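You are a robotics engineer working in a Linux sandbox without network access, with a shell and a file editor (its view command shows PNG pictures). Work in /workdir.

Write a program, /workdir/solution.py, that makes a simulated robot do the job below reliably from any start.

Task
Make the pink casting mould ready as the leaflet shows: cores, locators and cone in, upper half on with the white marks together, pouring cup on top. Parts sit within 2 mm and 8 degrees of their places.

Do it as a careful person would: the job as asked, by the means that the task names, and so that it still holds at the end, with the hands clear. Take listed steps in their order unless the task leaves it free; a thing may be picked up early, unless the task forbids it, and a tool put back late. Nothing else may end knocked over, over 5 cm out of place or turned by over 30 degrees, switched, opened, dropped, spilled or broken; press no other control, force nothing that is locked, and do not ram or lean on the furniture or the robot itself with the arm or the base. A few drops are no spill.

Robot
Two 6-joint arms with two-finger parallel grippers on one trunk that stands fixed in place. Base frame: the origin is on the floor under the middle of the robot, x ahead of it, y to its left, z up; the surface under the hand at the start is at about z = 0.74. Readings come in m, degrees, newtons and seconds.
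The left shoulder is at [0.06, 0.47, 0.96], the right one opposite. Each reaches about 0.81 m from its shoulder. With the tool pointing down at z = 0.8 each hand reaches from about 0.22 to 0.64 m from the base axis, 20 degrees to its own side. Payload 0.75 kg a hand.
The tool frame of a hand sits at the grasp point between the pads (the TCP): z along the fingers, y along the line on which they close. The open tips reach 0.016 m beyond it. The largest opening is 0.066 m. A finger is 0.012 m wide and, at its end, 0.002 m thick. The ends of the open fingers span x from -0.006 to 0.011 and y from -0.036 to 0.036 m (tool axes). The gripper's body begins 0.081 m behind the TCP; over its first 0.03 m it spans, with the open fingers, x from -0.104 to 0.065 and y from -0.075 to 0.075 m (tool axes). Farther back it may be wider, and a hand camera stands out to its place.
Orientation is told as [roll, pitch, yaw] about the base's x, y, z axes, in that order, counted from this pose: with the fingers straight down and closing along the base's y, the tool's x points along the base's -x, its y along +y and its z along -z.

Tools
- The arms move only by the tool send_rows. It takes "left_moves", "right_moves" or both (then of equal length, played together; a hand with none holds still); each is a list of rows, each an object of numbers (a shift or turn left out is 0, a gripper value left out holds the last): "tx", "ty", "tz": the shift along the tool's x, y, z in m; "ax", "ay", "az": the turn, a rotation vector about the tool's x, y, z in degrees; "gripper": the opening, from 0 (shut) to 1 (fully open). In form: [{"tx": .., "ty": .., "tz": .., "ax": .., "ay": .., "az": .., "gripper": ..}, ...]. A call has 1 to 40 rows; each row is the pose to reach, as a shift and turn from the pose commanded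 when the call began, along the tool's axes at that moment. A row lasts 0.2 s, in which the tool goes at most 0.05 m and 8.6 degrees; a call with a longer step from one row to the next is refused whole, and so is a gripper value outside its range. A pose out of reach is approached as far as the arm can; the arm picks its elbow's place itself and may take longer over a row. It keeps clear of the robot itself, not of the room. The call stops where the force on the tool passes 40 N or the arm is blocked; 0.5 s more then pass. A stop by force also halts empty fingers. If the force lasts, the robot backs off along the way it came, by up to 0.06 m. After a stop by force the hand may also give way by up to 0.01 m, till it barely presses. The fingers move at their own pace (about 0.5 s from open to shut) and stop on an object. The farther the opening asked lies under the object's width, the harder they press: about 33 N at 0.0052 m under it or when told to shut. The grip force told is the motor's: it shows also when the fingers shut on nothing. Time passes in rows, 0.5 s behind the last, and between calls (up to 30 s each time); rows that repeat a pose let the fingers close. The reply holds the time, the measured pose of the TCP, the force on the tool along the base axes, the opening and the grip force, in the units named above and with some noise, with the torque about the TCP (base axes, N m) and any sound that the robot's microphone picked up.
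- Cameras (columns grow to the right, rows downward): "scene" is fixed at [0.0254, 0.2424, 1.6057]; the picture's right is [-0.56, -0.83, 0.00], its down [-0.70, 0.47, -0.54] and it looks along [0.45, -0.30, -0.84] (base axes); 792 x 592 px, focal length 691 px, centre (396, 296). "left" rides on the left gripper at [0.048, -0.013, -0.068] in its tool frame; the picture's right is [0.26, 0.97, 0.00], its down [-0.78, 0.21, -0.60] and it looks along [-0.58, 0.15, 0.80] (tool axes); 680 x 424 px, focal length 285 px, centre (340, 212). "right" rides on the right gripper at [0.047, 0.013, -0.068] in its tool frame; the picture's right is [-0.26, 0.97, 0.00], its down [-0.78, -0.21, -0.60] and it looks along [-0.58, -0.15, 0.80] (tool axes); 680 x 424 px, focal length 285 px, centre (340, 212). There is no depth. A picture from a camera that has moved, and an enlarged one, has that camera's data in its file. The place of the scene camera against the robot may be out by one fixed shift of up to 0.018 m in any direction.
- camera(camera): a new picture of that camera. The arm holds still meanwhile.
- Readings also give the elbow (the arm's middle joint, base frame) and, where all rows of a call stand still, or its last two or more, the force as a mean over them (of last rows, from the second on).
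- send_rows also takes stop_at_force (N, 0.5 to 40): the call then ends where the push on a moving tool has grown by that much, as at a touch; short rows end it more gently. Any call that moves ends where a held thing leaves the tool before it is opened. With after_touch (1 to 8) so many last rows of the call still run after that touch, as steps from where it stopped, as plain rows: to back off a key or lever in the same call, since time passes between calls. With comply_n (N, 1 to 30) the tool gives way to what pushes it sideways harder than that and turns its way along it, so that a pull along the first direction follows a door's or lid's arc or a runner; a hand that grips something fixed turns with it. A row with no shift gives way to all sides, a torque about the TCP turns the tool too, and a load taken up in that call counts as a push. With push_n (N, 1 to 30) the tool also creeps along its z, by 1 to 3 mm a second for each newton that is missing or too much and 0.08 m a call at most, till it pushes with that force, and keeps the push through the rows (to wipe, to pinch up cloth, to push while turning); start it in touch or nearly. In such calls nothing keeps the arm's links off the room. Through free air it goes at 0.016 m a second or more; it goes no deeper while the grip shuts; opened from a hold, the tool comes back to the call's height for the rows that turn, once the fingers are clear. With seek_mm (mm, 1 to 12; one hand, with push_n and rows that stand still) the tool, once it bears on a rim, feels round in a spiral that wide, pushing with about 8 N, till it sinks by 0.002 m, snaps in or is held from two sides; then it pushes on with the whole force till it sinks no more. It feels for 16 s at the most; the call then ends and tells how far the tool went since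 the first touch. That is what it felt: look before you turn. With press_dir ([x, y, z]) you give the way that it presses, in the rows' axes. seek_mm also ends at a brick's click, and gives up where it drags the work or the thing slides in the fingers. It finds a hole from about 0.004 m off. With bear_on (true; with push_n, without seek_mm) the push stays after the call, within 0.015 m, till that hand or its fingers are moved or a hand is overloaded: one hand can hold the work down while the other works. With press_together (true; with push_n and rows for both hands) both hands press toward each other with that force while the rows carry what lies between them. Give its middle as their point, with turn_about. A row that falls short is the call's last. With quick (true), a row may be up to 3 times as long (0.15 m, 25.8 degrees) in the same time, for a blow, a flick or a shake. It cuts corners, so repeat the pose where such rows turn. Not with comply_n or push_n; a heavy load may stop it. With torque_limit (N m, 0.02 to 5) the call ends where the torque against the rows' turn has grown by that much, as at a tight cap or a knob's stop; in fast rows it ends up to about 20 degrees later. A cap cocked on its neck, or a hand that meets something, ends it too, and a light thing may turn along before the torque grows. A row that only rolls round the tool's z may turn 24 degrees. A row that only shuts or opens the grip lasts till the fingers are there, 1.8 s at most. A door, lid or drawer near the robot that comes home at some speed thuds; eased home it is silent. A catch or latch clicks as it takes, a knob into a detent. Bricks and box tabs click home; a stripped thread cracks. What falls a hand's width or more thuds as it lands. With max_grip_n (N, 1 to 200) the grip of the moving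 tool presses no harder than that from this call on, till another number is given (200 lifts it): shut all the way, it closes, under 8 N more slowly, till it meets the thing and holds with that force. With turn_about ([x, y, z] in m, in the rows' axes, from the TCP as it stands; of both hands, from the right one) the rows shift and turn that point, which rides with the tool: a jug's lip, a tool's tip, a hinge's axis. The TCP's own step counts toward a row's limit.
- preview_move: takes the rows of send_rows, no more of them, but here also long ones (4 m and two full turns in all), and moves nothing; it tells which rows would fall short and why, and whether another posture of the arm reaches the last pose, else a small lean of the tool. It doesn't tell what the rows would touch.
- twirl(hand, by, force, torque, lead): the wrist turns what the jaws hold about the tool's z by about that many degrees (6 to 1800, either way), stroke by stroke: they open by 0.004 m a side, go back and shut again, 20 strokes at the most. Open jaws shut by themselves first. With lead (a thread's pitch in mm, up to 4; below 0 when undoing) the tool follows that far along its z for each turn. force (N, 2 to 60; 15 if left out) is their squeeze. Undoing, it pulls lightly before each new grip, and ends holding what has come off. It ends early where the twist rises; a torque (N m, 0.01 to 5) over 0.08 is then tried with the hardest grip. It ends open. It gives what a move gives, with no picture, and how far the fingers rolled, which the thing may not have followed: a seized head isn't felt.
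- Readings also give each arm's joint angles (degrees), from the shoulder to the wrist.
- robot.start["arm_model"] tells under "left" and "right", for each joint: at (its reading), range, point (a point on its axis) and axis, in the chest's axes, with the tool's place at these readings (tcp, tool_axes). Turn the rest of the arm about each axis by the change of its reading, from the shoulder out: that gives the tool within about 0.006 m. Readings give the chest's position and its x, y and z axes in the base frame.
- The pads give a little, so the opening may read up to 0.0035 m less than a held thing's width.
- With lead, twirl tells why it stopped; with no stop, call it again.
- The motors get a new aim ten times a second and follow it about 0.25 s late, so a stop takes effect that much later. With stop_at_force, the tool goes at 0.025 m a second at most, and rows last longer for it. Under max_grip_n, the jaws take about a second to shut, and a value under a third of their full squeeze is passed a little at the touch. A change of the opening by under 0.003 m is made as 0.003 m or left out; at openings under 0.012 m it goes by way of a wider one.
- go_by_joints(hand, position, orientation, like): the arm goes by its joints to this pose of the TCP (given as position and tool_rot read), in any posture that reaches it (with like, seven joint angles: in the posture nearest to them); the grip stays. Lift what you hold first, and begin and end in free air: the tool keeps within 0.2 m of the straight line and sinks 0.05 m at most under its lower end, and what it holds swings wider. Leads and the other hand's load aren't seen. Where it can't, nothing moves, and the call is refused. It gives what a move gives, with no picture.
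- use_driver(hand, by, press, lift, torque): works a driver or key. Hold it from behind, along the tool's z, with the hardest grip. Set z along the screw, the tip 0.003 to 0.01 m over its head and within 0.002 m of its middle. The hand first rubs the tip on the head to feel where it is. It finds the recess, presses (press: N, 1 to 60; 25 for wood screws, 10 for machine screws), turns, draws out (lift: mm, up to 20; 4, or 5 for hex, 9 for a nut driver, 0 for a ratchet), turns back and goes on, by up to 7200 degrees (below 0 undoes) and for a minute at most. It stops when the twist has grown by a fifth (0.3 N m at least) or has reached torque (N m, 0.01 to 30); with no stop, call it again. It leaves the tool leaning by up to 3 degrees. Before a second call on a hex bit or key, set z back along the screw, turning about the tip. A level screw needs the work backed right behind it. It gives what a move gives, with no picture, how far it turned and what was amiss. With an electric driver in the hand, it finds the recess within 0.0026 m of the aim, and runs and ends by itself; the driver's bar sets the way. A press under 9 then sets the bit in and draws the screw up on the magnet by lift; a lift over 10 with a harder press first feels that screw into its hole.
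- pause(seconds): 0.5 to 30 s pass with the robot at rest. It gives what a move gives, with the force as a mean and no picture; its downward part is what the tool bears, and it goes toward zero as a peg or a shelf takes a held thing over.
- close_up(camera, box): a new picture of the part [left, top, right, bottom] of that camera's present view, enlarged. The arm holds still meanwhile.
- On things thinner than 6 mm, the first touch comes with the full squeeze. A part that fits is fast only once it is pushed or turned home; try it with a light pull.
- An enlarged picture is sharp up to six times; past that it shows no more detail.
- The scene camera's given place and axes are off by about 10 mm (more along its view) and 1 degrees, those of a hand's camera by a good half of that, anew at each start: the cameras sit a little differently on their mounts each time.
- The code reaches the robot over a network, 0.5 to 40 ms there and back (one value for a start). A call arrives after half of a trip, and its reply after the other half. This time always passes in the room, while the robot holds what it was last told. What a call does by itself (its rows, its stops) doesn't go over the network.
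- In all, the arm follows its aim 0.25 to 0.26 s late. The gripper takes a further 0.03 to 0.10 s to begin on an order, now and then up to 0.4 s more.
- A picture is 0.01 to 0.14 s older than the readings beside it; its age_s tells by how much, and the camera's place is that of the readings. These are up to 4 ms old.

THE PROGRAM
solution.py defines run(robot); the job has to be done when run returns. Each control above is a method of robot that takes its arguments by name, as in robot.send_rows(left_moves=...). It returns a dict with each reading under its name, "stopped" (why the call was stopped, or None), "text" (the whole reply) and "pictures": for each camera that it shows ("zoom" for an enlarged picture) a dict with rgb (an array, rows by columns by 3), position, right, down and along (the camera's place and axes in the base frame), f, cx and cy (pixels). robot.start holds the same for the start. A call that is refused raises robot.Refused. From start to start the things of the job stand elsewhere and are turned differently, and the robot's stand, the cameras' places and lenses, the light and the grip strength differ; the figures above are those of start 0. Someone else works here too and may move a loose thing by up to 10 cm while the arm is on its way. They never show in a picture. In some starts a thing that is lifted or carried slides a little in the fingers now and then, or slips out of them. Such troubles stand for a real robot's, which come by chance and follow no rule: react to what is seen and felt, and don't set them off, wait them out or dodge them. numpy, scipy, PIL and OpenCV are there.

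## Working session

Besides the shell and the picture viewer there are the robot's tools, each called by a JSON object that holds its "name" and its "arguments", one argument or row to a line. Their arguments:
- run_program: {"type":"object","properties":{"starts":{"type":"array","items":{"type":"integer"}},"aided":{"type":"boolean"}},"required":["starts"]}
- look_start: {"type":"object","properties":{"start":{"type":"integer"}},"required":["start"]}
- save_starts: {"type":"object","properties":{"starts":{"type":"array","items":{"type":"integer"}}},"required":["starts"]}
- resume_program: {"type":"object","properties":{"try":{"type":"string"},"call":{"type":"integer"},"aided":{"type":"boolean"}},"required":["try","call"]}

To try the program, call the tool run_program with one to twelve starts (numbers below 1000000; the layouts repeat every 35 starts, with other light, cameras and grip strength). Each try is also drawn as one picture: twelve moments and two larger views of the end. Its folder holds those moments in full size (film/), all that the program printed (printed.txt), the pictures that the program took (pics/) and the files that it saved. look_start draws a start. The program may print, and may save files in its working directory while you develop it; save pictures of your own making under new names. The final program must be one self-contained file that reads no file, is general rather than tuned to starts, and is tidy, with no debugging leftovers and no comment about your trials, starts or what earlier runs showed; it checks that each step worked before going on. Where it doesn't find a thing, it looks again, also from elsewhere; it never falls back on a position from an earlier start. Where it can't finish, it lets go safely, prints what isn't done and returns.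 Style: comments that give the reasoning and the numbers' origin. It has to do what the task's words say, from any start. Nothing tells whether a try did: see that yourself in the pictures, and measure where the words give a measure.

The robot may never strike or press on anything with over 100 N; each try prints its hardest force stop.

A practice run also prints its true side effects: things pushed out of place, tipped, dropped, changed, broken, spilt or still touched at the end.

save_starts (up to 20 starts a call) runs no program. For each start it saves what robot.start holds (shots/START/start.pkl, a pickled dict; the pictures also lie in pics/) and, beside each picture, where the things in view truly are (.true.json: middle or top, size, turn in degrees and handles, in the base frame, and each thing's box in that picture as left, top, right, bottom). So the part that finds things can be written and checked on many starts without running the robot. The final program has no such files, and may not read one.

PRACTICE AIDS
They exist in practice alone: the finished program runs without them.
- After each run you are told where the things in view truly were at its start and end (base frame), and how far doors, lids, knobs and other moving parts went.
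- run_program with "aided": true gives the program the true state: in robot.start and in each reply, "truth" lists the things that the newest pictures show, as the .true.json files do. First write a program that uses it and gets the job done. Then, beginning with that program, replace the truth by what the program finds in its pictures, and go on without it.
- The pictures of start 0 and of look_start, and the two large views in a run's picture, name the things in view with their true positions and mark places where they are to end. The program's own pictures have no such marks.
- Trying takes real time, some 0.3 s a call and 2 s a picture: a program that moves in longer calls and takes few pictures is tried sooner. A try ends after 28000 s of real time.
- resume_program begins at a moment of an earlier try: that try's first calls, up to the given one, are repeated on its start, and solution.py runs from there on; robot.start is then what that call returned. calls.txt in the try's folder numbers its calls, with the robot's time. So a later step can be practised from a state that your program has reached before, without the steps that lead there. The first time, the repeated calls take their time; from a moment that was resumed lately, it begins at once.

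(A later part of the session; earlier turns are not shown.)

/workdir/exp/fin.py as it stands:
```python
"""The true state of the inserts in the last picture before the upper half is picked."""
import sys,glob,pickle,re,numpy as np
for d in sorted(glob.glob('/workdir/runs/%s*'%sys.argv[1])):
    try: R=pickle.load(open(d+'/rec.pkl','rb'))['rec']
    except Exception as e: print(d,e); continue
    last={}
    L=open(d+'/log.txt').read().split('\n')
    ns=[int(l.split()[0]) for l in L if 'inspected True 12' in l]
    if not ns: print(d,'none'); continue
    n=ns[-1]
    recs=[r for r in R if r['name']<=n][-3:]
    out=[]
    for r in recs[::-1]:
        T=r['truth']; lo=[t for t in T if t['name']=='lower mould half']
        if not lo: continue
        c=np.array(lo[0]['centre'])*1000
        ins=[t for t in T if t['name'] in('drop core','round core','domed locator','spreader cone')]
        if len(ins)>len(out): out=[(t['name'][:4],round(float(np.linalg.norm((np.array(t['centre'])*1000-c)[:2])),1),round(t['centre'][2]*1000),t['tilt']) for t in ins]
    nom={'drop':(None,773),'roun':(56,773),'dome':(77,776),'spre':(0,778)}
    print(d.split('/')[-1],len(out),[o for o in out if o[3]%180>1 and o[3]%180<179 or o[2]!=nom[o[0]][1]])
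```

```bash
cd /workdir && cat src/g_scene.py
```

```text
# ---------------------------------------------------------------------------
# Looking: what is known of the bench, and how it is kept up to date
# ---------------------------------------------------------------------------

# Each hand looks over its own half of the bench; one picture covers 400 mm from 300 mm up.
SURVEY_POINTS = [np.array([x, y, BOARD_TOP]) for row, y in enumerate((300, 110, -80, -300))
                 for x in (280, 430, 580)[::1 if row % 2 else -1]]
# An outline on the wood's grain alone scores about 0.15, a polished part 0.45 or more.
LEAST_SCORE = 0.28
# How far over its seat a part that misses its hole comes to rest.
ENTRIES = {CONE: 6, DROP: 10, ROUND: 9, LOCATOR: 6, UPPER: 13, CUP: 14}


class GivenUp(Exception):
    """The job can't be finished."""


class Part:
    def __init__(self, kind, frame):
        self.kind, self.frame = kind, frame

    def carried_by(self, frame):
        return Part(self.kind, frame @ self.frame)

    @property
    def middle(self):
        return carry(self.frame, self.kind.middle[None])[0]

    @property
    def corners(self):
        return carry(self.frame, self.kind.solid.corners)

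    @property
    def blocks(self):
        return [carry(self.frame, block) for block in self.kind.blocks]

    def misfit(self, frame):
        """How far its foot, its top or its pointed side lies from where that frame has them."""
        kind = self.kind
        points = np.array([[0, 0, 0], [0, 0, kind.height], [-kind.radius * kind.keyed, 0, 0]])
        return length(carry(variants(kind, self.frame), points) - carry(frame, points)).max(1).min()

    @property
    def skin(self):
        """Its corners, and points between them and its axis."""
        corners = self.kind.solid.corners
        return carry(self.frame, np.vstack([corners * [size, size, 1] for size in (1, 0.7, 0.35)]))

    def righted(self):
        """The part turned about its middle into the nearest resting pose."""
        frame, middle = self.frame, shift_to(self.kind.middle)
        turn = (self.kind.rest_of(frame, 180) - lean(frame)) * level(heading(frame[:3, Z]) + 90)
        return Part(self.kind, nudged(frame @ middle, np.r_[0, 0, 0, turn]) @ inverse(middle))

    def settled(self):
        """The part put exactly into the resting pose, and on the surface, that it is near to."""
        part = self.righted()
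        drops = np.array([TABLE_TOP, BOARD_TOP, MOULD_TOP]) - part.corners[:, Z].min()
        drop = drops[abs(drops).argmin()]
        near = abs(drop) < 4 and self.kind.rest_of(self.frame) is not None
        return part.carried_by(shift(z=drop)) if near else self


def is_seated(part, views):
    """Whether these views, given in the lower half's frame, show the part in its seat."""
    kind, seat = part.kind, part.frame
    top = part.corners[kind.solid.corners[:, Z] > kind.height - 2]
    tones = [pinkness(blurred(view.rgb, 0.7))[view.cover(top) & view.free > 0] for view in views]
    filled = min([(tone < 0).mean() for tone in tones if len(tone)], default=0) > 0.8
    solid = Above(kind.solid, ENTRIES[kind] + 1)
    _, home = fit_solid(solid, seat, views, spread_of(0.25, 0.3, 1, kind.keyed), 4, 0.6, 0.01)
    _, free = fit_solid(solid, shift(z=3) @ seat, views, spread_of(1, 3, 4, 3 * kind.keyed), 6, 0.6)
    # The freer fit always scores a little better, so it counts only if it does so clearly.
    return filled and home > max(free - 0.15, 0.65 if kind in (CONE, LOCATOR) else 0.25)


class Scene:
    def __init__(self, robot):
        self.calibration, self.bench = Calibration(), Bench()
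        self.arms = [Arm(robot, side, self.calibration) for side in ("right", "left")]
        self.unparked = list(self.arms)
        self.calibrated = self.mould_found = self.mapped = False
        # Loose parts are given in the base's frame, seated ones in the lower half's.
        self.loose, self.seated = [], []
        self.chance = np.random.default_rng(0)

    @property
    def mould(self):
        return self.calibration.mould()

    @property
    def closed(self):
        return not self.empty_seats(UPPER)

    @property
    def covered(self):
        """Whether the upper half lies on the lower one without being in its seat."""
        return any(length((part.middle - origin(self.mould))[:2]) < 2 * MOULD_RADIUS - 10
                   for part in self.lying_about(UPPER))

    def over_mould(self, point):
        return length((point - origin(self.mould))[:2]) < MOULD_RADIUS

    def parts(self):
        return self.loose + [part.carried_by(self.mould) for part in self.seated]

    def is_empty(self, seat):
        return all(length(origin(seat) - origin(part.frame)) > 1 for part in self.seated)

    def empty_seats(self, kind):
        return [seat for seat in kind.seats if self.is_empty(seat)]

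    def lying_about(self, kind):
        return [part for part in self.loose if part.kind is kind]

    def missing(self, kind):
        return max(len(self.empty_seats(kind)) - len(self.lying_about(kind)), 0)

    def ground(self, without=None):
        ground = HeightMap(self.bench.fixed)
        if self.mould_found:
            ground.add(carry(self.mould @ shift(z=-MOULD_THICKNESS), DISC.corners))
        for part in self.parts():
            if part is not without:
                for block in part.blocks:
                    ground.add(block, 2)
        return ground

    def high_ground(self):
        """The ground for an empty hand that looks about: an unknown part may stand anywhere."""
        ground = HeightMap(np.maximum(self.ground().heights, 790))
        if self.closed:
            ground.add(carry(self.mould @ shift(z=CUP.height + 10), DISC.corners), CUP.radius)
        return ground

    def park(self, arm):
        beside = hand_frame([380, 0.95 * SHOULDERS[arm.side][Y], 1000], 0.0, 0.0)
        travel(arm, beside, self.high_ground(), WIDEST_GAP)
        self.unparked.remove(arm)

    def use(self, arm):
        """Only one arm is over the bench at a time."""
        for other in list(self.unparked):
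            if other is not arm:
                self.park(other)
        self.unparked = [arm]

    def arm_for(self, point):
        return min(self.arms, key=lambda arm: length(point - SHOULDERS[arm.side])
                   - 50 * (arm in self.unparked))

    def look_at(self, arm, point, distance, slant, others=(), postures=()):
        """Bring the camera to see the point, some degrees from plumb and unlike these other
        views and postures. False if the arm can't."""
        self.use(arm)
        ground = self.high_ground()
        hands, sights, costs = viewpoints(arm, point, distance, ground)
        costs += ((angle_between(sights, DOWN) - slant) / 27)**2
        for view in others:
            costs += ((60 - angle_between(sights, point - view.eye)).clip(0) / 20)**2
        for angles in postures:
            costs += 3 * np.exp(-(length(arm.angles_for(hands) - angles) / 70)**2)
        # A little chance keeps a repeated look from being the very same.
        costs += self.chance.uniform(0, 0.3, len(costs))
        if not np.isfinite(costs).any():
            return False
        try:
            travel(arm, hands[costs.argmin()], ground, WIDEST_GAP)
        except FellShort:
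            return False
        return True

    @staticmethod
    def masked(view, parts):
        """Of the upper half only the neck is hidden, as a part may have fallen on its disc."""
        view = copy.copy(view)
        for part in parts:
            view.hide(part.blocks[-1], 1.5 * view.scale(part.middle))
        return view

    def sight_mould(self, arm, view):
        """The lower half's frame as this view shows it, or None. Corrects the calibration."""
        if self.closed:
            return self.sight_closed_mould(view)
        found, before = None, arm.hand
        if self.mould_found:
            bare = self.masked(view, [part.carried_by(self.mould) for part in self.seated])
            found = track_engraving(bare, match_engraving(bare, self.mould, 20, (-3, 0, 3)))
        if not (found and self.calibration.learn(arm.side, arm.angles, *found)):
            found = find_lower_half(view)
            if not found:
                return None
            # If the lower half has moved, the board with all that is on it may have done so too.
            self.mapped &= length(origin(found[0]) - origin(self.mould)) < 10
            self.calibration.release_mould(found[0])
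            self.calibration.learn(arm.side, arm.angles, *found)
            self.mould_found = True
        view.place = arm.hand @ inverse(before) @ view.place
        return arm.hand @ inverse(before) @ found[0]

    def sight_closed_mould(self, view):
        """Once it is on, the upper half stands for the lower one."""
        guesses, neck = [self.mould], neck_pixel(view)
        if neck is not None:
            middle = view.on_plane(neck, MOULD_TOP + UPPER.height)
            guesses.append(shift(*(middle - origin(self.mould))[:2]) @ self.mould)
        fits = [fit_solid(DISC, guess, [view], spread_of(2, 1, 0), 6, 0.6) for guess in guesses]
        frame, score = max(fits, key=lambda fit: fit[1])
        if score < 0.45:
            return None
        self.calibration.release_mould(frame)
        return frame

    def find_mould(self):
        """Look for the lower half where it was last, or else from the bench's middle outwards."""
        first = origin(self.mould) if self.mould_found else np.array([440, -40, MOULD_TOP])
        for point in [first, *sorted(SURVEY_POINTS, key=lambda point: length(point - first))]:
            arm = self.arm_for(point)
            if self.look_at(arm, point, 300, 0):
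                if self.sight_mould(arm, arm.picture()) is not None:
                    return
        raise GivenUp("the lower half can't be found")

    def find_mount(self, arm):
        """The black fingertips may stand before something dark; then try over the bare board."""
        found = [arm.find_mount()]
        for point in SURVEY_POINTS[4:8]:
            if found[-1][0] < 0.8 and self.look_at(arm, point, 220, 20):
                found.append(arm.find_mount())
        arm.mount = max(found, key=lambda fit: fit[0])[1]

    def calibrate(self, arm):
        """Five sights of the lower half from unlike postures bring the model to about 0.5 mm."""
        postures = []
        for distance in (280, 200, 260, 200, 170, 300, 240, 200, 260):
            if len(postures) < 5 and self.look_at(arm, origin(self.mould), distance, 15,
                                                  postures=postures):
                if self.sight_mould(arm, arm.picture()) is not None:
                    postures.append(arm.angles)
        if len(postures) < 3:
            self.find_mould()

    def prepare(self):
        for arm in self.arms:
            arm.restate_aim()
        for arm in self.arms:
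            self.find_mount(arm)
        self.find_mould()
        for arm in self.arms:
            self.calibrate(arm)
        self.calibrated = True

    def map_bench(self):
        self.bench, self.loose = Bench(), []
        self.survey(SURVEY_POINTS)
        self.mapped = True

    def survey(self, points, least=0.25):
        """Map the bench around these points, and examine what may be a missing part."""
        views = []
        for point in points:
            arm = self.arm_for(point)
            if self.look_at(arm, point, 300, 0):
                views.append(arm.picture())
                if not self.closed and length(point - origin(self.mould)) < 150:
                    self.sight_mould(arm, views[-1])
        halves = [self.mould @ shift(z=-MOULD_THICKNESS)]
        halves += [part.frame for part in self.parts() if part.kind is UPPER]
        self.bench.take_in([self.masked(view, self.parts()) for view in views], halves)
        if self.missing(UPPER) and self.bench.upper_half_at is not None:
            self.examine_upper_half(self.bench.upper_half_at)
        while True:
            count = sum(self.missing(kind) for kind in LEAFLET_ORDER if kind is not UPPER)
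            points = self.bench.likely_parts(least)[:count]
            if not points:
                return
            hand = origin(self.unparked[0].hand)
            self.examine(min(points, key=lambda point: length(point - hand)))

    def search(self, kind, last_seen=None):
        """Look for a missing part: where it was last seen, then all over, each time less choosy."""
        if last_seen is not None and self.missing(kind):
            ring = last_seen * [1, 1, 0] + [0, 0, BOARD_TOP] + 70 * level(np.arange(0, 360, 90.0))
            self.survey(ring.clip([280, -330, 0], [580, 330, BOARD_TOP]))
        for least in (0.25, 0.18, 0.12):
            if self.missing(kind):
                offsets = self.chance.uniform(-40, 40, np.shape(SURVEY_POINTS)) * [1, 1, 0]
                self.survey(SURVEY_POINTS + offsets, least)

    def examine(self, point):
        """See from two sides what lies at the point, and note it if it is a part."""
        self.bench.dismiss(point, 17)
        if self.over_mould(point):
            # An insert shows about 10 mm over the lower half, the cup 30 mm over the upper one.
            point = np.maximum(point, [*point[:2], MOULD_TOP + (50 if self.closed else 10)])
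        arm, patches = self.arm_for(point), []
        for _ in range(3):
            views = [patch.view for patch in patches]
            if len(views) < 2 and self.look_at(arm, point, 170, 32, views):
                patch = Patch(self.masked(arm.picture(point, 100), self.parts()), point)
                if not patch.area and not patches:
                    return
                if patch.area:
                    patches.append(patch)
                    point = meeting_point([seen.sight for seen in patches], point)
        if len(patches) < 2:
            return
        kind, frame, score = recognise(patches, point, self.ground())
        # The shadow in the cup's ring passes for a black locator, though for a poor one.
        shadow = kind is LOCATOR and self.bench.in_ring(point)
        if score > (2 if shadow else 1) * LEAST_SCORE:
            part = Part(kind, frame).settled()
            self.bench.dismiss(part.middle, 2 * kind.radius)
            self.note(part)

    def forget_near(self, point):
        self.loose = [part for part in self.loose if length(part.middle - point) > 10]

    def note(self, part):
        self.forget_near(part.middle)
        for seat in self.empty_seats(part.kind):
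            if part.misfit(self.mould @ seat) < 2:
                return self.seated.append(Part(part.kind, seat))
        self.loose.append(part)

    def examine_upper_half(self, point):
        """Find the upper half near the point. It lies flat on the lower one only in its seat."""
        arm, sights, neck = self.arm_for(point), [], np.r_[point[:2], MOULD_TOP + 30]
        for _ in range(5):
            if not self.look_at(arm, neck - [0, 0, 20], 260, 30, [view for view, _ in sights]):
                continue
            view = arm.picture(neck - [0, 0, 20], 250)
            pixel = neck_pixel(view)
            if pixel is None:
                continue
            sights.append((view, view.rays(pixel)))
            neck, views = meeting_point(sights, neck), [view for view, _ in sights]
            if len(views) < 2:
                continue
            frame, score = fit_aslant(UPPER.solid, neck, UPPER.height, 7, views)
            frame = turned_to_mark(views, frame) if score > LEAST_SCORE else None
            if frame is not None:
                self.bench.dismiss(neck, MOULD_RADIUS)
                shifted, turned = step_between(self.mould, frame).reshape(2, 3)
                if abs(shifted[Z]) < 1.8 and lean(frame) < 1 and length(turned) < 10:
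                    self.calibration.release_mould(frame)
                    return self.seated.append(Part(UPPER, np.eye(4)))
                return self.loose.append(Part(UPPER, frame).settled())

    def inspect(self):
        """See from two sides or more which open seats are filled; False if some don't show."""
        kinds = [CUP] if self.closed else INSERTS
        parts = [Part(kind, seat) for kind in kinds for seat in kind.seats]
        middles, showings = np.array([part.middle for part in parts]), np.zeros(len(parts))
        point = carry(self.mould, middles).mean(0)
        arm, views, taken = self.arm_for(point), [], []
        for _ in range(4):
            if showings.min() < 2 and self.look_at(arm, point, 250, 35, taken):
                taken.append(arm.picture(point, 200))
                mould = self.sight_mould(arm, taken[-1])
                if mould is not None:
                    views.append(taken[-1].from_within(mould))
                    showings += views[-1].shows(middles)
        if not showings.all():
            self.find_mould()
            return False
        filled = [part for part in parts if is_seated(part, views)]
        doubtful = [part for part in parts if part not in filled and not self.is_empty(part.frame)]
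        hidden = [part for part in self.seated if self.closed and part.kind is not CUP]
        self.seated = hidden + filled
        for part in filled:
            self.forget_near(part.carried_by(self.mould).middle)
        for part in doubtful:
            self.examine(part.carried_by(self.mould).middle)
        if self.closed and not filled:
            # The cup may be wedged askew in the neck. An empty neck scores under 0.3 for that.
            frame, score = fit_aslant(Above(CUP.solid, 15), [0, 0, UPPER.height], 11, 12, views)
            if score > 0.45:
                self.note(Part(CUP, self.mould @ frame))
        return True

    def confirm(self, arm, part):
        """The part as a last look from just above shows it, or None if it has gone."""
        kind, resting = part.kind, part.kind.rest_of(part.frame) is not None
        view = arm.picture() if kind is UPPER else arm.picture(part.middle, 2 * kind.height + 20)
        freedom = spread_of(2, 0.5 if resting else 1.2, 0 if resting else 2,
                            0 if kind is UPPER or lean(part.frame) < 1 and not kind.keyed else 5)
        frame, score = fit_solid(kind.solid, part.frame, [view], freedom, 6, 0.6)
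        if kind is not UPPER:
            patch = Patch(view, part.middle)
            score *= patch.area > 0 and patch.share_inside(kind, frame)**0.5
        return Part(kind, frame) if score > LEAST_SCORE else None

    def lose(self, part):
        """The part is not known to be where it was thought to be."""
        self.loose = [other for other in self.loose if other is not part]
        if part.kind is UPPER:
            self.examine_upper_half(part.middle)
        else:
            if self.over_mould(part.middle):
                self.inspect()
            if all(length(other.middle - part.middle) > 6 for other in self.parts()):
                self.examine(part.middle)
        self.search(part.kind, part.middle)
```

```bash
cd /workdir && grep -v TEXT runs/030_start80/log.txt | awk '$1+0<=60' | head -60; grep -E "INSERT|seated" runs/030_start80/log.txt | head -50; cat exp/tr.py; ./py exp/fin.py 030
```

```text
   0 restate right [0. 0. 0. 0. 0. 0.]
   1 restate left [0. 0. 0. 0. 0. 0.]
   3 mount right 0.79 [-2.8 -3.3  1.5 -0.4 -0.   0.5]
   6 mount right 0.98 [-2.5 -3.   1.6 -0.2 -0.2  0.6]
   7 mount left 0.99 [ 2.8 -6.2 -0.4  0.4 -0.1 -0.1]
   9   learn right [ 0.   0.  -4.8 -0.7 -3.3 -0. ] True
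  11   learn right [ 0.4  0.6 -0.7  0.  -0.1 -0.2] True
  14   learn right [ 2.3 -0.4 -0.5 -0.5 -0.9 -0.1] True
  17   learn right [-1.  -0.4 -0.7 -0.1  0.   0.1] True
  19   learn right [ 0.3 -0.2 -0.2 -0.1  0.   0.1] True
  21   learn right [ 0.  -0.5 -0.3 -0.2 -0.1 -0.1] True
  26   learn left [ 10.5 -12.4   3.6  -1.4  -0.2   1.5] True
  29   learn left [-0.2  0.8 -1.  -0.3  0.4  0.1] True
  33   learn left [ 0.7  0.4 -0.8  0.1 -0.2  0.3] True
  35   learn left [-0.4  0.2 -0.4 -0.1  0.  -0. ] True
  38   learn left [ 0.5 -0.2 -0.   0.   0.   0.1] True
  38 survey 12 ()
  49   learn left [-0.2  0.9 -0.   0.1 -0.1  0.1] True
  59   learn right [ 0.   0.6  0.5 -0.1 -0.  -0. ] True
 163 INSERT cone [ 0.  0. -6.] tilt 51 camup
 178   seated cone True 1.00 1.00 0.2 2.0 TRUE [-0.2  0.3  0. ] t0
 189 INSERT drop core [-36.8 -36.8 -10. ] tilt 25 camdown
 205   seated drop core True 0.40 0.42 0.3 1.3 TRUE [-1.6 -1.5  0. ] t0
 212 INSERT drop core [ 36.8 -36.8 -10. ] tilt 0 camdown
 229   seated drop core True 0.67 0.67 0.1 1.1 TRUE [ 1.9 -1.8  0. ] t0
 240 INSERT drop core [ 36.8  36.8 -10. ] tilt 10 camdown
 253   seated drop core True 0.52 0.55 0.3 1.1 TRUE [2.3 1.7 0. ] t0
 283 INSERT drop core [-36.8  36.8 -10. ] tilt 0 camdown
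 299   seated drop core True 0.53 0.55 0.3 2.1 TRUE [-1.4  1.8  0. ] t0
 308 INSERT round core [  0. -56. -10.] tilt 1 camdown
 321   seated round core True 0.86 0.86 0.3 1.1 TRUE [ 0.3 -0.2  0. ] t0
 328 INSERT round core [ 56.   0. -10.] tilt 4 camup
 349 INSERT round core [ 56.  -0. -10.] tilt 10 camdown
 353 INSERT round core [-56.   0. -10.] tilt 10 camdown
 370   seated round core True 0.78 0.80 0.3 0.8 TRUE [0.7 0.5 0. ] t0
 378 INSERT round core [  0.  56. -10.] tilt 1 camdown
 443 INSERT round core [  0.  56. -10.] tilt 1 camdown
 512 INSERT round core [  0.  56. -10.] tilt 1 camdown
 572 INSERT round core [ -0.  56. -10.] tilt 1 camdown
 642 INSERT round core [ -0.  56. -10.] tilt 1 camdown
 691 INSERT round core [  0.  56. -10.] tilt 1 camdown
 744 INSERT round core [  0.  56. -10.] tilt 1 camdown
 793 INSERT round core [ -0.  56. -10.] tilt 4 camup
 856 INSERT round core [  0.  56. -10.] tilt 1 camdown
 904 INSERT round core [  0.  56. -10.] tilt 4 camup
 973 INSERT round core [  0.  56. -10.] tilt 4 camup
1042 INSERT round core [  0.  56. -10.] tilt 11 camdown
1095 INSERT round core [  0.  56. -10.] tilt 15 camup
from dev import *
import sys
for r in load(sys.argv[1])['rec']:
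    if int(sys.argv[2])<=r['name']<=int(sys.argv[3]):
        print(r['name'],'mould est',origin(r['mould']).round(1),'%.1f'%heading(r['mould'][:3,0]),[(t['name'][:8],[round(1000*c) for c in t['centre']],t.get('turn',t.get('yaw')),t.get('tilt')) for t in r['truth'] if any(k in t['name'] for k in sys.argv[4:])])
030_start76 12 []
030_start77 12 []
030_start78 12 []
030_start79 12 []
/workdir/runs/030_start80 none
030_start81 12 []
030_start82 12 []
030_start83 12 []
030_start84 12 []
030_start85 12 []
030_start86 12 []
030_start87 12 []
```

```bash
cd /workdir && ./py exp/tr.py 030_start80 300 392 round lower | cut -c1-420; grep -v TEXT runs/030_start80/log.txt | awk '$1+0>=60 && $1+0<=165' | grep -E "recognise|examine|survey"
```

```text
303 mould est [404.5 -21.6 772. ] 179.8 [('lower mo', [410, -23, 762], -90.0, 0), ('round co', [273, 164, 751], 1.0, 0), ('round co', [424, 290, 763], 45.0, 0), ('round co', [446, 201, 763], 78.0, 0), ('round co', [430, 86, 763], 93.0, 0)]
308 mould est [404.5 -21.6 772. ] 179.8 [('lower mo', [410, -23, 762], -90.0, 0), ('round co', [273, 164, 751], 1.0, 0), ('round co', [424, 290, 763], 45.0, 0), ('round co', [446, 201, 763], 78.0, 0), ('round co', [430, 86, 792], 93.0, 0)]
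310 mould est [404.5 -21.6 772. ] 179.8 [('lower mo', [410, -23, 762], -90.0, 0), ('round co', [273, 164, 751], 1.0, 0), ('round co', [424, 290, 763], 45.0, 0), ('round co', [446, 201, 763], 78.0, 0), ('round co', [411, 33, 804], 79.0, 0)]
312 mould est [404.4 -21.5 772. ] 179.9 [('lower mo', [410, -23, 762], -90.0, 0), ('round co', [273, 164, 751], 1.0, 0), ('round co', [424, 290, 763], 45.0, 0), ('round co', [446, 201, 763], 78.0, 0), ('round co', [410, 32, 785], 79.0, 1)]
313 mould est [404.4 -21.5 772. ] 179.9 [('lower mo', [410, -23, 762], -90.0, 0), ('round co', [273, 164, 751], 1.0, 0), ('round co', [424, 290, 763], 45.0, 0), ('round co', [446, 201, 763], 78.0, 0), ('round co', [410, 33, 784], 78.0, 1)]
317 mould est [404.4 -21.5 772. ] 179.9 [('lower mo', [410, -23, 762], -90.0, 0), ('round co', [273, 164, 751], 1.0, 0), ('round co', [424, 290, 763], 45.0, 0), ('round co', [446, 201, 763], 78.0, 0), ('round co', [410, 33, 773], 79.0, 1)]
321 mould est [404.4 -21.5 772. ] 179.9 [('lower mo', [410, -23, 762], -90.0, 0), ('round co', [273, 164, 751], 1.0, 0), ('round co', [424, 290, 763], 45.0, 0), ('round co', [446, 201, 763], 78.0, 0), ('round co', [410, 33, 773], 79.0, 0)]
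323 mould est [404.4 -21.4 772. ] 179.9 [('lower mo', [410, -23, 762], -90.0, 0), ('round co', [273, 164, 751], 1.0, 0), ('round co', [424, 290, 763], 45.0, 0), ('round co', [446, 201, 763], 78.0, 0), ('round co', [410, 33, 773], 79.0, 0)]
328 mould est [404.4 -21.4 772. ] 179.9 [('lower mo', [410, -23, 762], -90.0, 0), ('round co', [273, 164, 751], 1.0, 0), ('round co', [424, 290, 763], 45.0, 0), ('round co', [447, 202, 792], 79.0, 1), ('round co', [410, 33, 773], 79.0, 0)]
330 mould est [404.4 -21.4 772. ] 179.9 [('lower mo', [410, -23, 762], -90.0, 0), ('round co', [273, 164, 751], 1.0, 0), ('round co', [424, 290, 763], 45.0, 0), ('round co', [354, -22, 804], 48.0, 2), ('round co', [410, 33, 773], 79.0, 0)]
332 mould est [404.2 -21.5 772. ] 179.9 [('lower mo', [410, -23, 762], -90.0, 0), ('round co', [273, 164, 751], 1.0, 0), ('round co', [424, 290, 763], 45.0, 0), ('round co', [354, -24, 788], 48.0, 1), ('round co', [410, 33, 773], 79.0, 0)]
333 mould est [404.2 -21.5 772. ] 179.9 [('lower mo', [410, -23, 762], -90.0, 0), ('round co', [273, 164, 751], 1.0, 0), ('round co', [424, 290, 763], 45.0, 0), ('round co', [354, -24, 788], 48.0, 1), ('round co', [410, 33, 773], 79.0, 0)]
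347 mould est [404.2 -21.4 772. ] 179.9 [('lower mo', [410, -23, 762], -90.0, 0), ('round co', [273, 164, 751], 1.0, 0), ('round co', [424, 290, 763], 45.0, 0), ('round co', [353, -23, 777], 50.0, 14), ('round co', [410, 33, 773], 79.0, 0)]
349 mould est [404.2 -21.4 772. ] 179.9 [('lower mo', [409, -22, 770], -90.0, 5), ('round co', [273, 164, 751], 1.0, 0), ('round co', [424, 290, 763], 45.0, 0), ('round co', [352, -21, 790], 50.0, 12), ('round co', [410, 34, 780], 78.0, 5)]
352 mould est [404.2 -21.4 772. ] 179.9 [('lower mo', [406, -21, 762], -91.0, 0), ('round co', [273, 164, 751], 1.0, 0), ('round co', [424, 290, 763], 45.0, 0), ('round co', [355, -25, 813], 144.0, 2), ('round co', [407, 35, 773], 78.0, 0)]
353 mould est [400.4 -19.2 772. ] -1.0 [('lower mo', [406, -21, 762], -91.0, 0), ('round co', [273, 164, 751], 1.0, 0), ('round co', [424, 290, 763], 45.0, 0), ('round co', [355, -25, 813], 144.0, 2), ('round co', [407, 35, 773], 78.0, 0)]
355 mould est [400.4 -19.2 772. ] -1.0 [('lower mo', [406, -21, 762], -91.0, 0), ('round co', [273, 164, 751], 1.0, 0), ('round co', [424, 290, 763], 45.0, 0), ('round co', [350, -18, 804], 148.0, 0), ('round co', [407, 35, 773], 78.0, 0)]
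357 mould est [400.2 -19.3 772. ] -1.1 [('lower mo', [406, -21, 762], -91.0, 0), ('round co', [273, 164, 751], 1.0, 0), ('round co', [424, 290, 763], 45.0, 0), ('round co', [348, -19, 783], 148.0, 0), ('round co', [407, 35, 773], 78.0, 0)]
358 mould est [400.2 -19.3 772. ] -1.1 [('lower mo', [406, -21, 762], -91.0, 0), ('round co', [273, 164, 751], 1.0, 0), ('round co', [424, 290, 763], 45.0, 0), ('round co', [348, -19, 783], 148.0, 0), ('round co', [407, 35, 773], 78.0, 0)]
366 mould est [400.  -19.3 772. ] -1.1 [('lower mo', [406, -21, 762], -91.0, 0), ('round co', [273, 164, 751], 1.0, 0), ('round co', [424, 290, 763], 45.0, 0), ('round co', [350, -19, 773], 148.0, 0), ('round co', [407, 35, 773], 78.0, 0)]
370 mould est [400.  -19.3 772. ] -1.1 [('lower mo', [406, -21, 762], -91.0, 0), ('round co', [273, 164, 751], 1.0, 0), ('round co', [424, 290, 763], 45.0, 0), ('round co', [350, -19, 773], 148.0, 0), ('round co', [407, 35, 773], 78.0, 0)]
372 mould est [400.1 -19.2 772. ] -1.1 [('lower mo', [406, -21, 762], -91.0, 0), ('round co', [273, 164, 751], 1.0, 0), ('round co', [424, 290, 763], 45.0, 0), ('round co', [350, -19, 773], 148.0, 0), ('round co', [407, 35, 773], 78.0, 0)]
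378 mould est [400.1 -19.2 772. ] -1.1 [('lower mo', [406, -21, 762], -91.0, 0), ('round co', [273, 165, 780], 0.0, 0), ('round co', [424, 290, 763], 45.0, 0), ('round co', [350, -19, 773], 148.0, 0), ('round co', [407, 35, 773], 78.0, 0)]
380 mould est [400.1 -19.2 772. ] -1.1 [('lower mo', [406, -21, 762], -91.0, 0), ('round co', [407, 35, 806], 58.0, 1), ('round co', [424, 290, 763], 45.0, 0), ('round co', [350, -19, 773], 148.0, 0), ('round co', [407, 35, 773], 78.0, 0)]
382 mould est [400. -19. 772.] -1.1 [('lower mo', [406, -21, 762], -91.0, 0), ('round co', [408, 34, 795], 58.0, 1), ('round co', [424, 290, 763], 45.0, 0), ('round co', [350, -19, 773], 148.0, 0), ('round co', [407, 35, 773], 78.0, 1)]
383 mould est [400. -19. 772.] -1.1 [('lower mo', [406, -21, 762], -91.0, 0), ('round co', [408, 34, 795], 58.0, 1), ('round co', [424, 290, 763], 45.0, 0), ('round co', [350, -19, 773], 148.0, 0), ('round co', [407, 35, 773], 78.0, 1)]
388 mould est [399.9 -19.  772. ] -1.1 [('lower mo', [406, -21, 762], -91.0, 0), ('round co', [410, 32, 794], 58.0, 1), ('round co', [424, 290, 763], 45.0, 0), ('round co', [350, -19, 773], 148.0, 0), ('round co', [407, 35, 772], 79.0, 1)]
390 mould est [399.9 -19.  772. ] -1.1 [('lower mo', [406, -21, 762], -91.0, 0), ('round co', [410, 32, 794], 58.0, 1), ('round co', [424, 290, 763], 45.0, 0), ('round co', [350, -19, 773], 148.0, 0), ('round co', [407, 35, 772], 78.0, 1)]
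391 mould est [399.9 -19.  772. ] -1.1 [('lower mo', [406, -21, 762], -91.0, 0), ('round co', [410, 32, 794], 58.0, 1), ('round co', [424, 290, 763], 45.0, 0), ('round co', [350, -19, 773], 148.0, 0), ('round co', [407, 35, 772], 78.0, 1)]
  72 examine [536.  16. 762.]
  76   recognise drop core [540.  16. 752.] lean 4 0.50 TRUE [-2.9 -0.1 -1.3] t0
  76 examine [550. 106. 762.]
  83   recognise cone [556. 101. 749.] lean 138 0.73 TRUE [0.4 0.1 1. ] t137
  83 examine [514. 224. 762.]
  88   recognise pouring cup [520. 230. 774.] lean 1 0.62 TRUE [ 0.3 -0.4  1.2] t0
  88 examine [438. 202. 762.]
  92   recognise round core [440. 203. 762.] lean 0 0.67 TRUE [ 0.6 -0.3  0.6] t0
  92 examine [380. 154. 762.]
  97   recognise locator [381. 153. 761.] lean 1 0.91 TRUE [0.1 0.1 0.8] t0
  97 examine [378. 114. 762.]
 102   recognise locator [377. 113. 761.] lean 0 0.94 TRUE [0.1 0.1 0.7] t0
 102 examine [328. 114. 762.]
 107   recognise drop core [324. 113. 762.] lean 1 0.70 TRUE [2.5 0.3 0.9] t0
 107 examine [268. 166. 762.]
 112   recognise round core [267. 165. 750.] lean 1 0.77 TRUE [0.4 0.3 0.7] t0
 112 examine [276. 222. 762.]
 117   recognise drop core [275. 223. 750.] lean 1 0.64 TRUE [-0.6 -1.8  0.7] t0
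 117 examine [338. 278. 762.]
 122   recognise locator [337. 279. 761.] lean 1 0.82 TRUE [ 0.6 -0.1  1.1] t0
 122 examine [418. 296. 762.]
 126   recognise round core [418. 292. 762.] lean 2 0.71 TRUE [ 0.3 -0.5  1.3] t0
 126 examine [470. 254. 762.]
 128 examine [426.  86. 762.]
 133   recognise round core [425.  87. 762.] lean 0 0.81 TRUE [0.  0.  0.8] t0
 133 examine [292.  88. 762.]
 138   recognise drop core [292.  86. 762.] lean 1 0.78 TRUE [1.2 1.9 0.8] t0
```

```bash
cd /workdir && cat show.py; ./py show.py 030_start80 346-392
```

```text
"""show.py run n1 n2 ... : pictures with their fits"""
from dev import *
import sys
KIND={k.name:k for k in LEAFLET_ORDER}
def recs(run): return {r['name']:r for r in load(run)['rec']}
def pic(r,g=.8):
    v=view_of(r); im=bgr(v,g)
    for n,f in r['fits']: draw(im,v,KIND[n].solid,v.place@f)
    return im
if __name__=='__main__':
    R=recs(sys.argv[1]); N=[]
    for a in sys.argv[2:]:
        lo,hi=(a.split('-')*2)[:2]; N+=[n for n in R if int(lo)<=n<=int(hi)]
    c=2 if len(N)<=4 else 3 if len(N)<=9 else 4
    montage([pic(R[n]) for n in N],'v/m.png',c,{2:1,3:.8,4:.62}[c],[str(n) for n in N])
```

```bash
cd /workdir && cat src/c_vision.py
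```

```text
# ---------------------------------------------------------------------------
# Pictures
# ---------------------------------------------------------------------------

def blurred(image, sigma):
    return cv2.GaussianBlur(image, (0, 0), sigma)


def sample(image, pixels, outside=0):
    pixels = np.asarray(pixels, np.float32)
    table = pixels.reshape(len(pixels), -1, 2)
    values = cv2.remap(image, table, None, cv2.INTER_LINEAR, borderValue=[outside] * 4)
    return values.reshape(pixels.shape[:-1] + image.shape[2:])


def correlation(a, b):
    return ((a - a.mean()) * (b - b.mean())).mean() / (a.std() * b.std() + 1e-9) if len(a) else 0.0


class View:
    """A picture and where it was taken from; the camera's axes are right, down and along."""

    def __init__(self, picture, place):
        self.rgb = picture["rgb"]
        self.focal = picture["f"]
        self.middle = np.array([picture["cx"], picture["cy"]]) - 0.5
        self.place = place
        self.free = np.ones(self.rgb.shape[:2], np.uint8)
        self.edge_maps = {}

    @property
    def eye(self):
        return origin(self.place)

    def pixels(self, points):
        seen = (points - self.eye) @ self.place[:3, :3]
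        return seen[..., :2] / np.maximum(seen[..., 2:], 1) * self.focal + self.middle

    def rays(self, pixels):
        slopes = (np.asarray(pixels) - self.middle) / self.focal
        return unit(np.concatenate([slopes, 1 + 0 * slopes[..., :1]], -1) @ self.place[:3, :3].T)

    def on_plane(self, pixels, height):
        rays = self.rays(pixels)
        return self.eye + rays * (height - self.eye[Z]) / np.minimum(rays[..., Z:], -1e-3)

    def scale(self, point):
        """Pixels to the millimetre at that point."""
        return self.focal / np.maximum((point - self.eye) @ self.place[:3, Z], 1)

    def cover(self, corners, margin=0):
        """Mask of the pixels that the hull of these points covers."""
        mask = np.zeros_like(self.free)
        hull = cv2.convexHull(np.clip(self.pixels(corners), -2e4, 2e4).round().astype(np.int32))
        cv2.fillConvexPoly(mask, hull, 1)
        if margin >= 1:
            cv2.polylines(mask, [hull], True, 1, 2 * int(margin))
        return mask

    def hide(self, corners, margin):
        self.free = self.free & 1 - self.cover(corners, margin)

    def from_within(self, frame):
        """The same view with its place given in that frame."""
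        view = copy.copy(self)
        view.place = inverse(frame) @ self.place
        return view

    def shows(self, points):
        return sample(self.free, self.pixels(points)) > 0

    def normals(self, points, spans):
        """Normals and lengths of small pieces of edge in the picture."""
        along = self.pixels(points + spans / 2) - self.pixels(points - spans / 2)
        return unit(np.stack([along[:, 1], -along[:, 0]], -1)), length(along)

    def slopes(self, points, normals, pivot):
        """How far each point goes along its normal for a nudge about the pivot, in pixels."""
        seen = (points - self.eye) @ self.place[:3, :3]
        inward = -(normals * seen[:, :2]).sum(1) / seen[:, 2]
        pull = (np.c_[normals, inward] * self.focal / seen[:, 2:]) @ self.place[:3, :3].T
        return np.c_[pull, np.radians(np.cross(points - pivot, pull))]

    def edges(self, width):
        """Edge direction as a double-angle vector, of about the same size for faint and strong
        edges, since polished steel mirrors the wood and hardly stands out from it."""
        if 0 not in self.edge_maps:
            shades = np.log(blurred(self.rgb.astype(np.float32), 1.1) + 20)
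            down, right = np.gradient(shades, axis=(0, 1))
            xx, yy, xy = (right * right).sum(2), (down * down).sum(2), (right * down).sum(2)
            around = blurred(xx + yy, 2.5) + 0.012**2
            self.edge_maps[0] = np.dstack([xx - yy, 2 * xy]) / around[..., None] / 2
        if width not in self.edge_maps:
            self.edge_maps[width] = blurred(self.edge_maps[0], width) * np.hypot(1, width / 1.2)
        return self.edge_maps[width]


# ---------------------------------------------------------------------------
# Fitting a solid to the edges in pictures
# ---------------------------------------------------------------------------

RANDOM_STEPS = np.random.default_rng(0).normal(size=(400, 6))


def edge_tables(solid, frame, views, pivot, reach):
    """For the outline's points: the edge strength along their normals, how a nudge moves
    them along that table, and their weights. `reach` is the search's width in mm."""
    tables, slopes, weights = [], [], []
    for view in views:
        points, spans = solid.outline(carry(inverse(frame), view.eye[None])[0])
        points, spans = carry(frame, points), spans @ frame[:3, :3].T
        shown = view.shows(points) if len(points) else []
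        if np.sum(shown) < 5:
            continue
        points, spans = points[shown], spans[shown]
        normals, sizes = view.normals(points, spans)
        scale = view.scale(pivot)
        pitch = max(reach * scale / 20, 0.3)
        line = view.pixels(points)[:, None] + np.arange(-20, 21)[:, None] * pitch * normals[:, None]
        width = 0 if pitch < 0.8 else 2 ** int(np.log2(pitch * 1.5))
        doubled = np.c_[normals[:, 0]**2 - normals[:, 1]**2, 2 * normals[:, 0] * normals[:, 1]]
        tables.append((sample(view.edges(width), line) * doubled[:, None]).sum(-1).clip(-0.2, 1))
        slopes.append(view.slopes(points, normals, pivot) / pitch)
        weights.append(sizes / scale)
    if not tables:
        return None
    return np.concatenate(tables), np.concatenate(slopes), np.concatenate(weights)


def fit_solid(solid, frame, views, freedom, rounds=5, shrink=0.5, caution=0.005):
    """Move the frame till the outline lies on edges; gives the frame and the share that does.

    Each row of `freedom` is a nudge, about the solid's middle, by which the frame may be off.
    Many nudges are tried at once, and the search then narrows around the best of them. Using up
    a row costs `caution` of the score, so the frame stays put in ways that the views don't show.
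    """
    middle = shift_to(solid.corners.mean(0))
    pose, spread, score = frame @ middle, np.asarray(freedom, float), 0.0
    size = length(solid.corners - origin(middle)).max()
    in_rows, gone = np.linalg.pinv(spread), np.zeros(6)
    for _ in range(rounds):
        reach = 2.5 * length(np.sqrt((spread**2).sum(0)) * np.repeat([0.7, size / 100], 3))
        found = edge_tables(solid, pose @ inverse(middle), views, origin(pose), reach)
        if found is None:
            return frame, 0.0
        tables, slopes, weights = found
        starts = np.arange(len(tables)) * 41
        best, width = np.zeros(6), spread
        for _ in range(3):
            steps = np.vstack([best, best + RANDOM_STEPS[:, :len(width)] @ width])
            places = (steps @ slopes.T + 20.5).clip(0, 40).astype(int) + starts
            scores = tables.ravel()[places] @ weights / weights.sum()
            order = np.argsort(caution * length((gone + steps) @ in_rows)**2 - scores)
            best, score = steps[order[0]], scores[order[0]]
            rivals = steps[order[:12]] - best
            _, sizes, axes = np.linalg.svd(np.vstack([rivals, width]) / 4, False)
            width = (sizes[:, None] * axes)[:len(spread)]
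        pose, spread, gone = nudged(pose, best), spread * shrink, gone + best
    return pose @ inverse(middle), score


# ---------------------------------------------------------------------------
# The lower half. Its frame lies in the middle of its top, with x towards the
# white mark. Its engraving gives the camera's place to about 0.1 mm.
# ---------------------------------------------------------------------------

WHITE_MARK = np.array([[77, -8, 0], [77, 8, 0], [89.5, 0, 0.0]])
RIM, RECESS, RAY = range(3)


def engraving():
    """Dark discs (middle, radius) and grooves (start, end, width, kind) in the top."""
    discs, grooves, middle = [(np.zeros(3), 20.0)], [], np.zeros(3)
    for holes, radius in ((ROUND_HOLES, 11.1), (DROP_HOLES, 9.6), (LOCATOR_HOLES, 7.3)):
        discs += [(out * level(bearing), radius) for out, bearing in holes]
    for out, bearing in ROUND_HOLES + DROP_HOLES:
        grooves.append((middle, out * level(bearing), 3.7, RECESS))
    for out, bearing in DROP_HOLES:
        for angle in np.linspace(-140, 140, 19):
            start, reach = out * level(bearing), 19.5 + 4 * np.cos(np.radians(angle))
            grooves.append((start, start + reach * level(bearing + angle), 2.0, RAY))
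    return discs, grooves


def engraved_depth(points):
    """How far inside the engraving these points lie; below zero outside it."""
    discs, grooves = engraving()
    depths = [radius - length(points - middle) for middle, radius in discs]
    for start, end, width, _ in grooves:
        share = ((points - start) @ (end - start) / length(end - start)**2).clip(0, 1)
        depths.append(width / 2 - length(points - start - share[..., None] * (end - start)))
    return np.max(depths, 0)


def engraving_edges():
    """Points on the edges, their normals towards the brighter side, and their kinds."""
    discs, grooves = engraving()
    circle = level(np.arange(0, 360, 3.0))
    edges = [(MOULD_RADIUS * way, -way, RIM) for way in circle]
    for middle, radius in discs:
        circle = level(np.linspace(0, 360, int(2.4 * radius), endpoint=False))
        edges += [(middle + radius * way, way, RECESS) for way in circle if radius != 9.6]
    for start, end, width, kind in grooves:
        way = unit(end - start)
        for out in (13, length(end - start) - 1.5) if kind == RAY else np.arange(23, 44, 4.5):
            for normal in level(heading(way) + np.array([-90, 90])):
                edges.append((start + out * way + width / 2 * normal, normal, kind))
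    points, normals, kinds = map(np.array, zip(*edges))
    open_side = engraved_depth(points + 0.8 * normals) < -0.3
    return points[open_side], normals[open_side], kinds[open_side]


def flat_grid(half, pitch):
    steps = np.arange(-half, half + pitch / 2, pitch)
    return np.stack([*np.meshgrid(steps, steps), np.zeros((len(steps),) * 2)], -1)


ENGRAVING_EDGES = engraving_edges()
DISC_PICTURE = (MOULD_RADIUS + 0.5 - length(flat_grid(100, 1))).clip(0, 1).astype(np.float32)
ENGRAVING_PICTURE = (engraved_depth(flat_grid(100, 1)) + 0.5).clip(0, 1).astype(np.float32)


def pinkness(rgb):
    """Above zero on the mould: more red over green than wood or brass has."""
    shades = np.log(rgb.astype(np.float32) + 6)
    red, yellow = shades[..., 0] - shades[..., 1], shades[..., 1] - shades[..., 2]
    return np.minimum(red - 0.3, red - yellow - 0.08)


def from_above(view, frame, half, pitch):
    """The frame's x-y plane as seen from above, and where the picture shows it."""
    pixels = view.pixels(carry(frame, flat_grid(half, pitch)))
    return sample(blurred(view.rgb, 0.7), pixels), sample(view.free, pixels) > 0


def match_engraving(view, frame, span, turns):
    """The best place and turn of the engraving near the frame, to a millimetre or two."""
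    image, shown = from_above(view, frame, 100 + span, 1)
    pink = (pinkness(image) > 0) & (image[..., 0] > 25) & shown
    red = image[..., 0].astype(np.float32) * pink
    bright = cv2.dilate(cv2.blur(red, (3, 3)), np.ones((31, 31), np.uint8))
    dark = ((bright - red) / (bright + 1) / 0.4).clip(0, 1) * pink
    other = ~pink & shown & (image[..., 0] > 90)
    outline = cv2.matchTemplate((1.0 * pink - other).astype(np.float32), DISC_PICTURE - 0.5,
                                cv2.TM_CCORR)
    pattern = blurred((dark - 0.25 * pink).astype(np.float32), 1.5)
    matches = []
    for turn in turns:
        template = cv2.warpAffine(ENGRAVING_PICTURE - 0.25 * DISC_PICTURE,
                                  cv2.getRotationMatrix2D((100, 100), -float(turn), 1), (201, 201))
        scores = cv2.matchTemplate(pattern, template, cv2.TM_CCORR) + outline / 6
        _, score, _, (column, row) = cv2.minMaxLoc(scores)
        matches.append((score, column - span, row - span, turn))
    _, x, y, turn = max(matches)
    return frame @ shift(x, y) @ about(Z, float(turn))


def track_engraving(view, frame, reaches=(5, 4, 3, 1.5, 0.8, 0.6)):
    """The lower half's frame and its covariance from the edges near a guess, or None."""
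    image = blurred(view.rgb, 0.6).astype(np.float32)
    shade, pink = image[..., 0] - 0.5 * image[..., 1], pinkness(image)
    along = np.linspace(-1, 1, 25)
    for reach in reaches:
        # The rays stand 3 mm apart, so they join in only once the guess is close.
        marks, outward, kinds = ENGRAVING_EDGES
        used = ((kinds != RAY) | (reach < 1)) & view.shows(carry(frame, marks))
        if used.sum() < 40:
            return None
        marks, outward, kinds = marks[used], outward[used] @ frame[:3, :3].T, kinds[used]
        points = carry(frame, marks)
        pixels = view.pixels(points)
        normals, _ = view.normals(points, np.cross(frame[:3, Z], outward))
        scales = ((view.pixels(points + 0.1 * outward) - pixels) * normals).sum(1) * 10
        normals, scales = normals * np.sign(scales)[:, None], abs(scales)
        half = np.maximum(scales * reach, 1.5)
        line = pixels[:, None] + (half[:, None] * along)[..., None] * normals[:, None]
        ahead = 0.75 * normals[:, None]
        high, low = sample(shade, line + ahead), sample(shade, line - ahead)
        on_pink = ((sample(pink, line + 2 * ahead) > 0) & (sample(view.free, line) > 0)
                   & ((sample(pink, line - 2 * ahead) > 0) | (kinds == RIM)[:, None]))
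        rise = high - low
        rows, peak = np.arange(len(rise)), (rise * on_pink * (1 - 0.3 * along**2)).argmax(1)
        peak = peak.clip(1, 23)
        before, top, after = (rise[rows, peak + step] for step in (-1, 0, 1))
        between = (0.5 * (before - after) / np.minimum(before - 2 * top + after, -1e-6)).clip(-1, 1)
        found = (on_pink[rows, peak] & (top >= np.maximum(before, after))
                 & (top > 0.04 * (high + low + 10)[rows, peak]) & ((kinds != RAY) | (scales > 0.9)))
        if found.sum() < 30:
            return None
        targets = (pixels + (half * (along[peak] + between / 12))[:, None] * normals)[found]
        for _ in range(4):
            points = carry(frame, marks[found])
            misses = ((view.pixels(points) - targets) * normals[found]).sum(1)
            slopes = view.slopes(points, normals[found], origin(frame))
            weighted = slopes.T / (1 + (misses / (0.2 * half[found]))**2)
            certainty = weighted @ slopes + np.diag([1e-3] * 3 + [1e-2] * 3)
            frame = nudged(frame, -np.linalg.solve(certainty, weighted @ misses))
    close = (abs(misses) < np.maximum(0.6, 0.25 * scales[found])).sum()
    if close < max(40, 0.25 * (used.sum() - ((kinds == RAY) & (scales <= 0.9)).sum())):
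        return None
    return frame, np.linalg.inv(certainty)


def mark_evidence(view, frame):
    """How well the white mark and the locator holes, which break the symmetry, fit the frame."""
    spots = [out * level(bearing) for out, bearing in LOCATOR_HOLES] + [WHITE_MARK.mean(0)]
    points = carry(frame, np.array(spots))
    beside = carry(frame, np.array([carry(about(Z, 11.0), spot[None])[0] for spot in spots]))
    green = blurred(view.rgb[..., 1], 1).astype(np.float32) + 6
    ratio = np.log(sample(green, view.pixels(points), 1) / sample(green, view.pixels(beside), 1))
    return ((ratio * [-1, -1, -1, 1] / 0.4).clip(-1, 1) - 0.5) @ (view.shows(points) * 1.0)


def pink_discs(view):
    """Middles of the two places in the picture that look most like a mould half."""
    table = shift(450, -50, MOULD_TOP)
    image, shown = from_above(view, table, 500, 4)
    pink = (pinkness(image) > 0) & (image[..., 0] > 25) & shown
    disc = cv2.resize(DISC_PICTURE, (51, 51), interpolation=cv2.INTER_AREA)
    votes = cv2.filter2D((pink - 0.7 * (shown & ~pink)).astype(np.float32), -1, disc / disc.sum())
    middles = []
    for _ in range(2):
        _, share, _, (column, row) = cv2.minMaxLoc(votes)
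        if share > 0.25:
            middles.append(origin(table) + [4 * column - 500, 4 * row - 500, 0])
        cv2.circle(votes, (column, row), 35, 0, -1)
    return middles


def find_lower_half(view):
    """The lower half's frame and covariance, wherever in the picture it is, or None."""
    for middle in pink_discs(view):
        found = track_engraving(view, match_engraving(view, shift_to(middle), 30, range(0, 90, 5)))
        if found:
            quarters = [found[0] @ about(Z, 90.0 * quarter) for quarter in range(4)]
            evidence = [mark_evidence(view, frame) for frame in quarters]
            if np.diff(sorted(evidence))[-1] > 0.6:
                return track_engraving(view, quarters[np.argmax(evidence)], (1.5, 0.8, 0.6))
    return None
```

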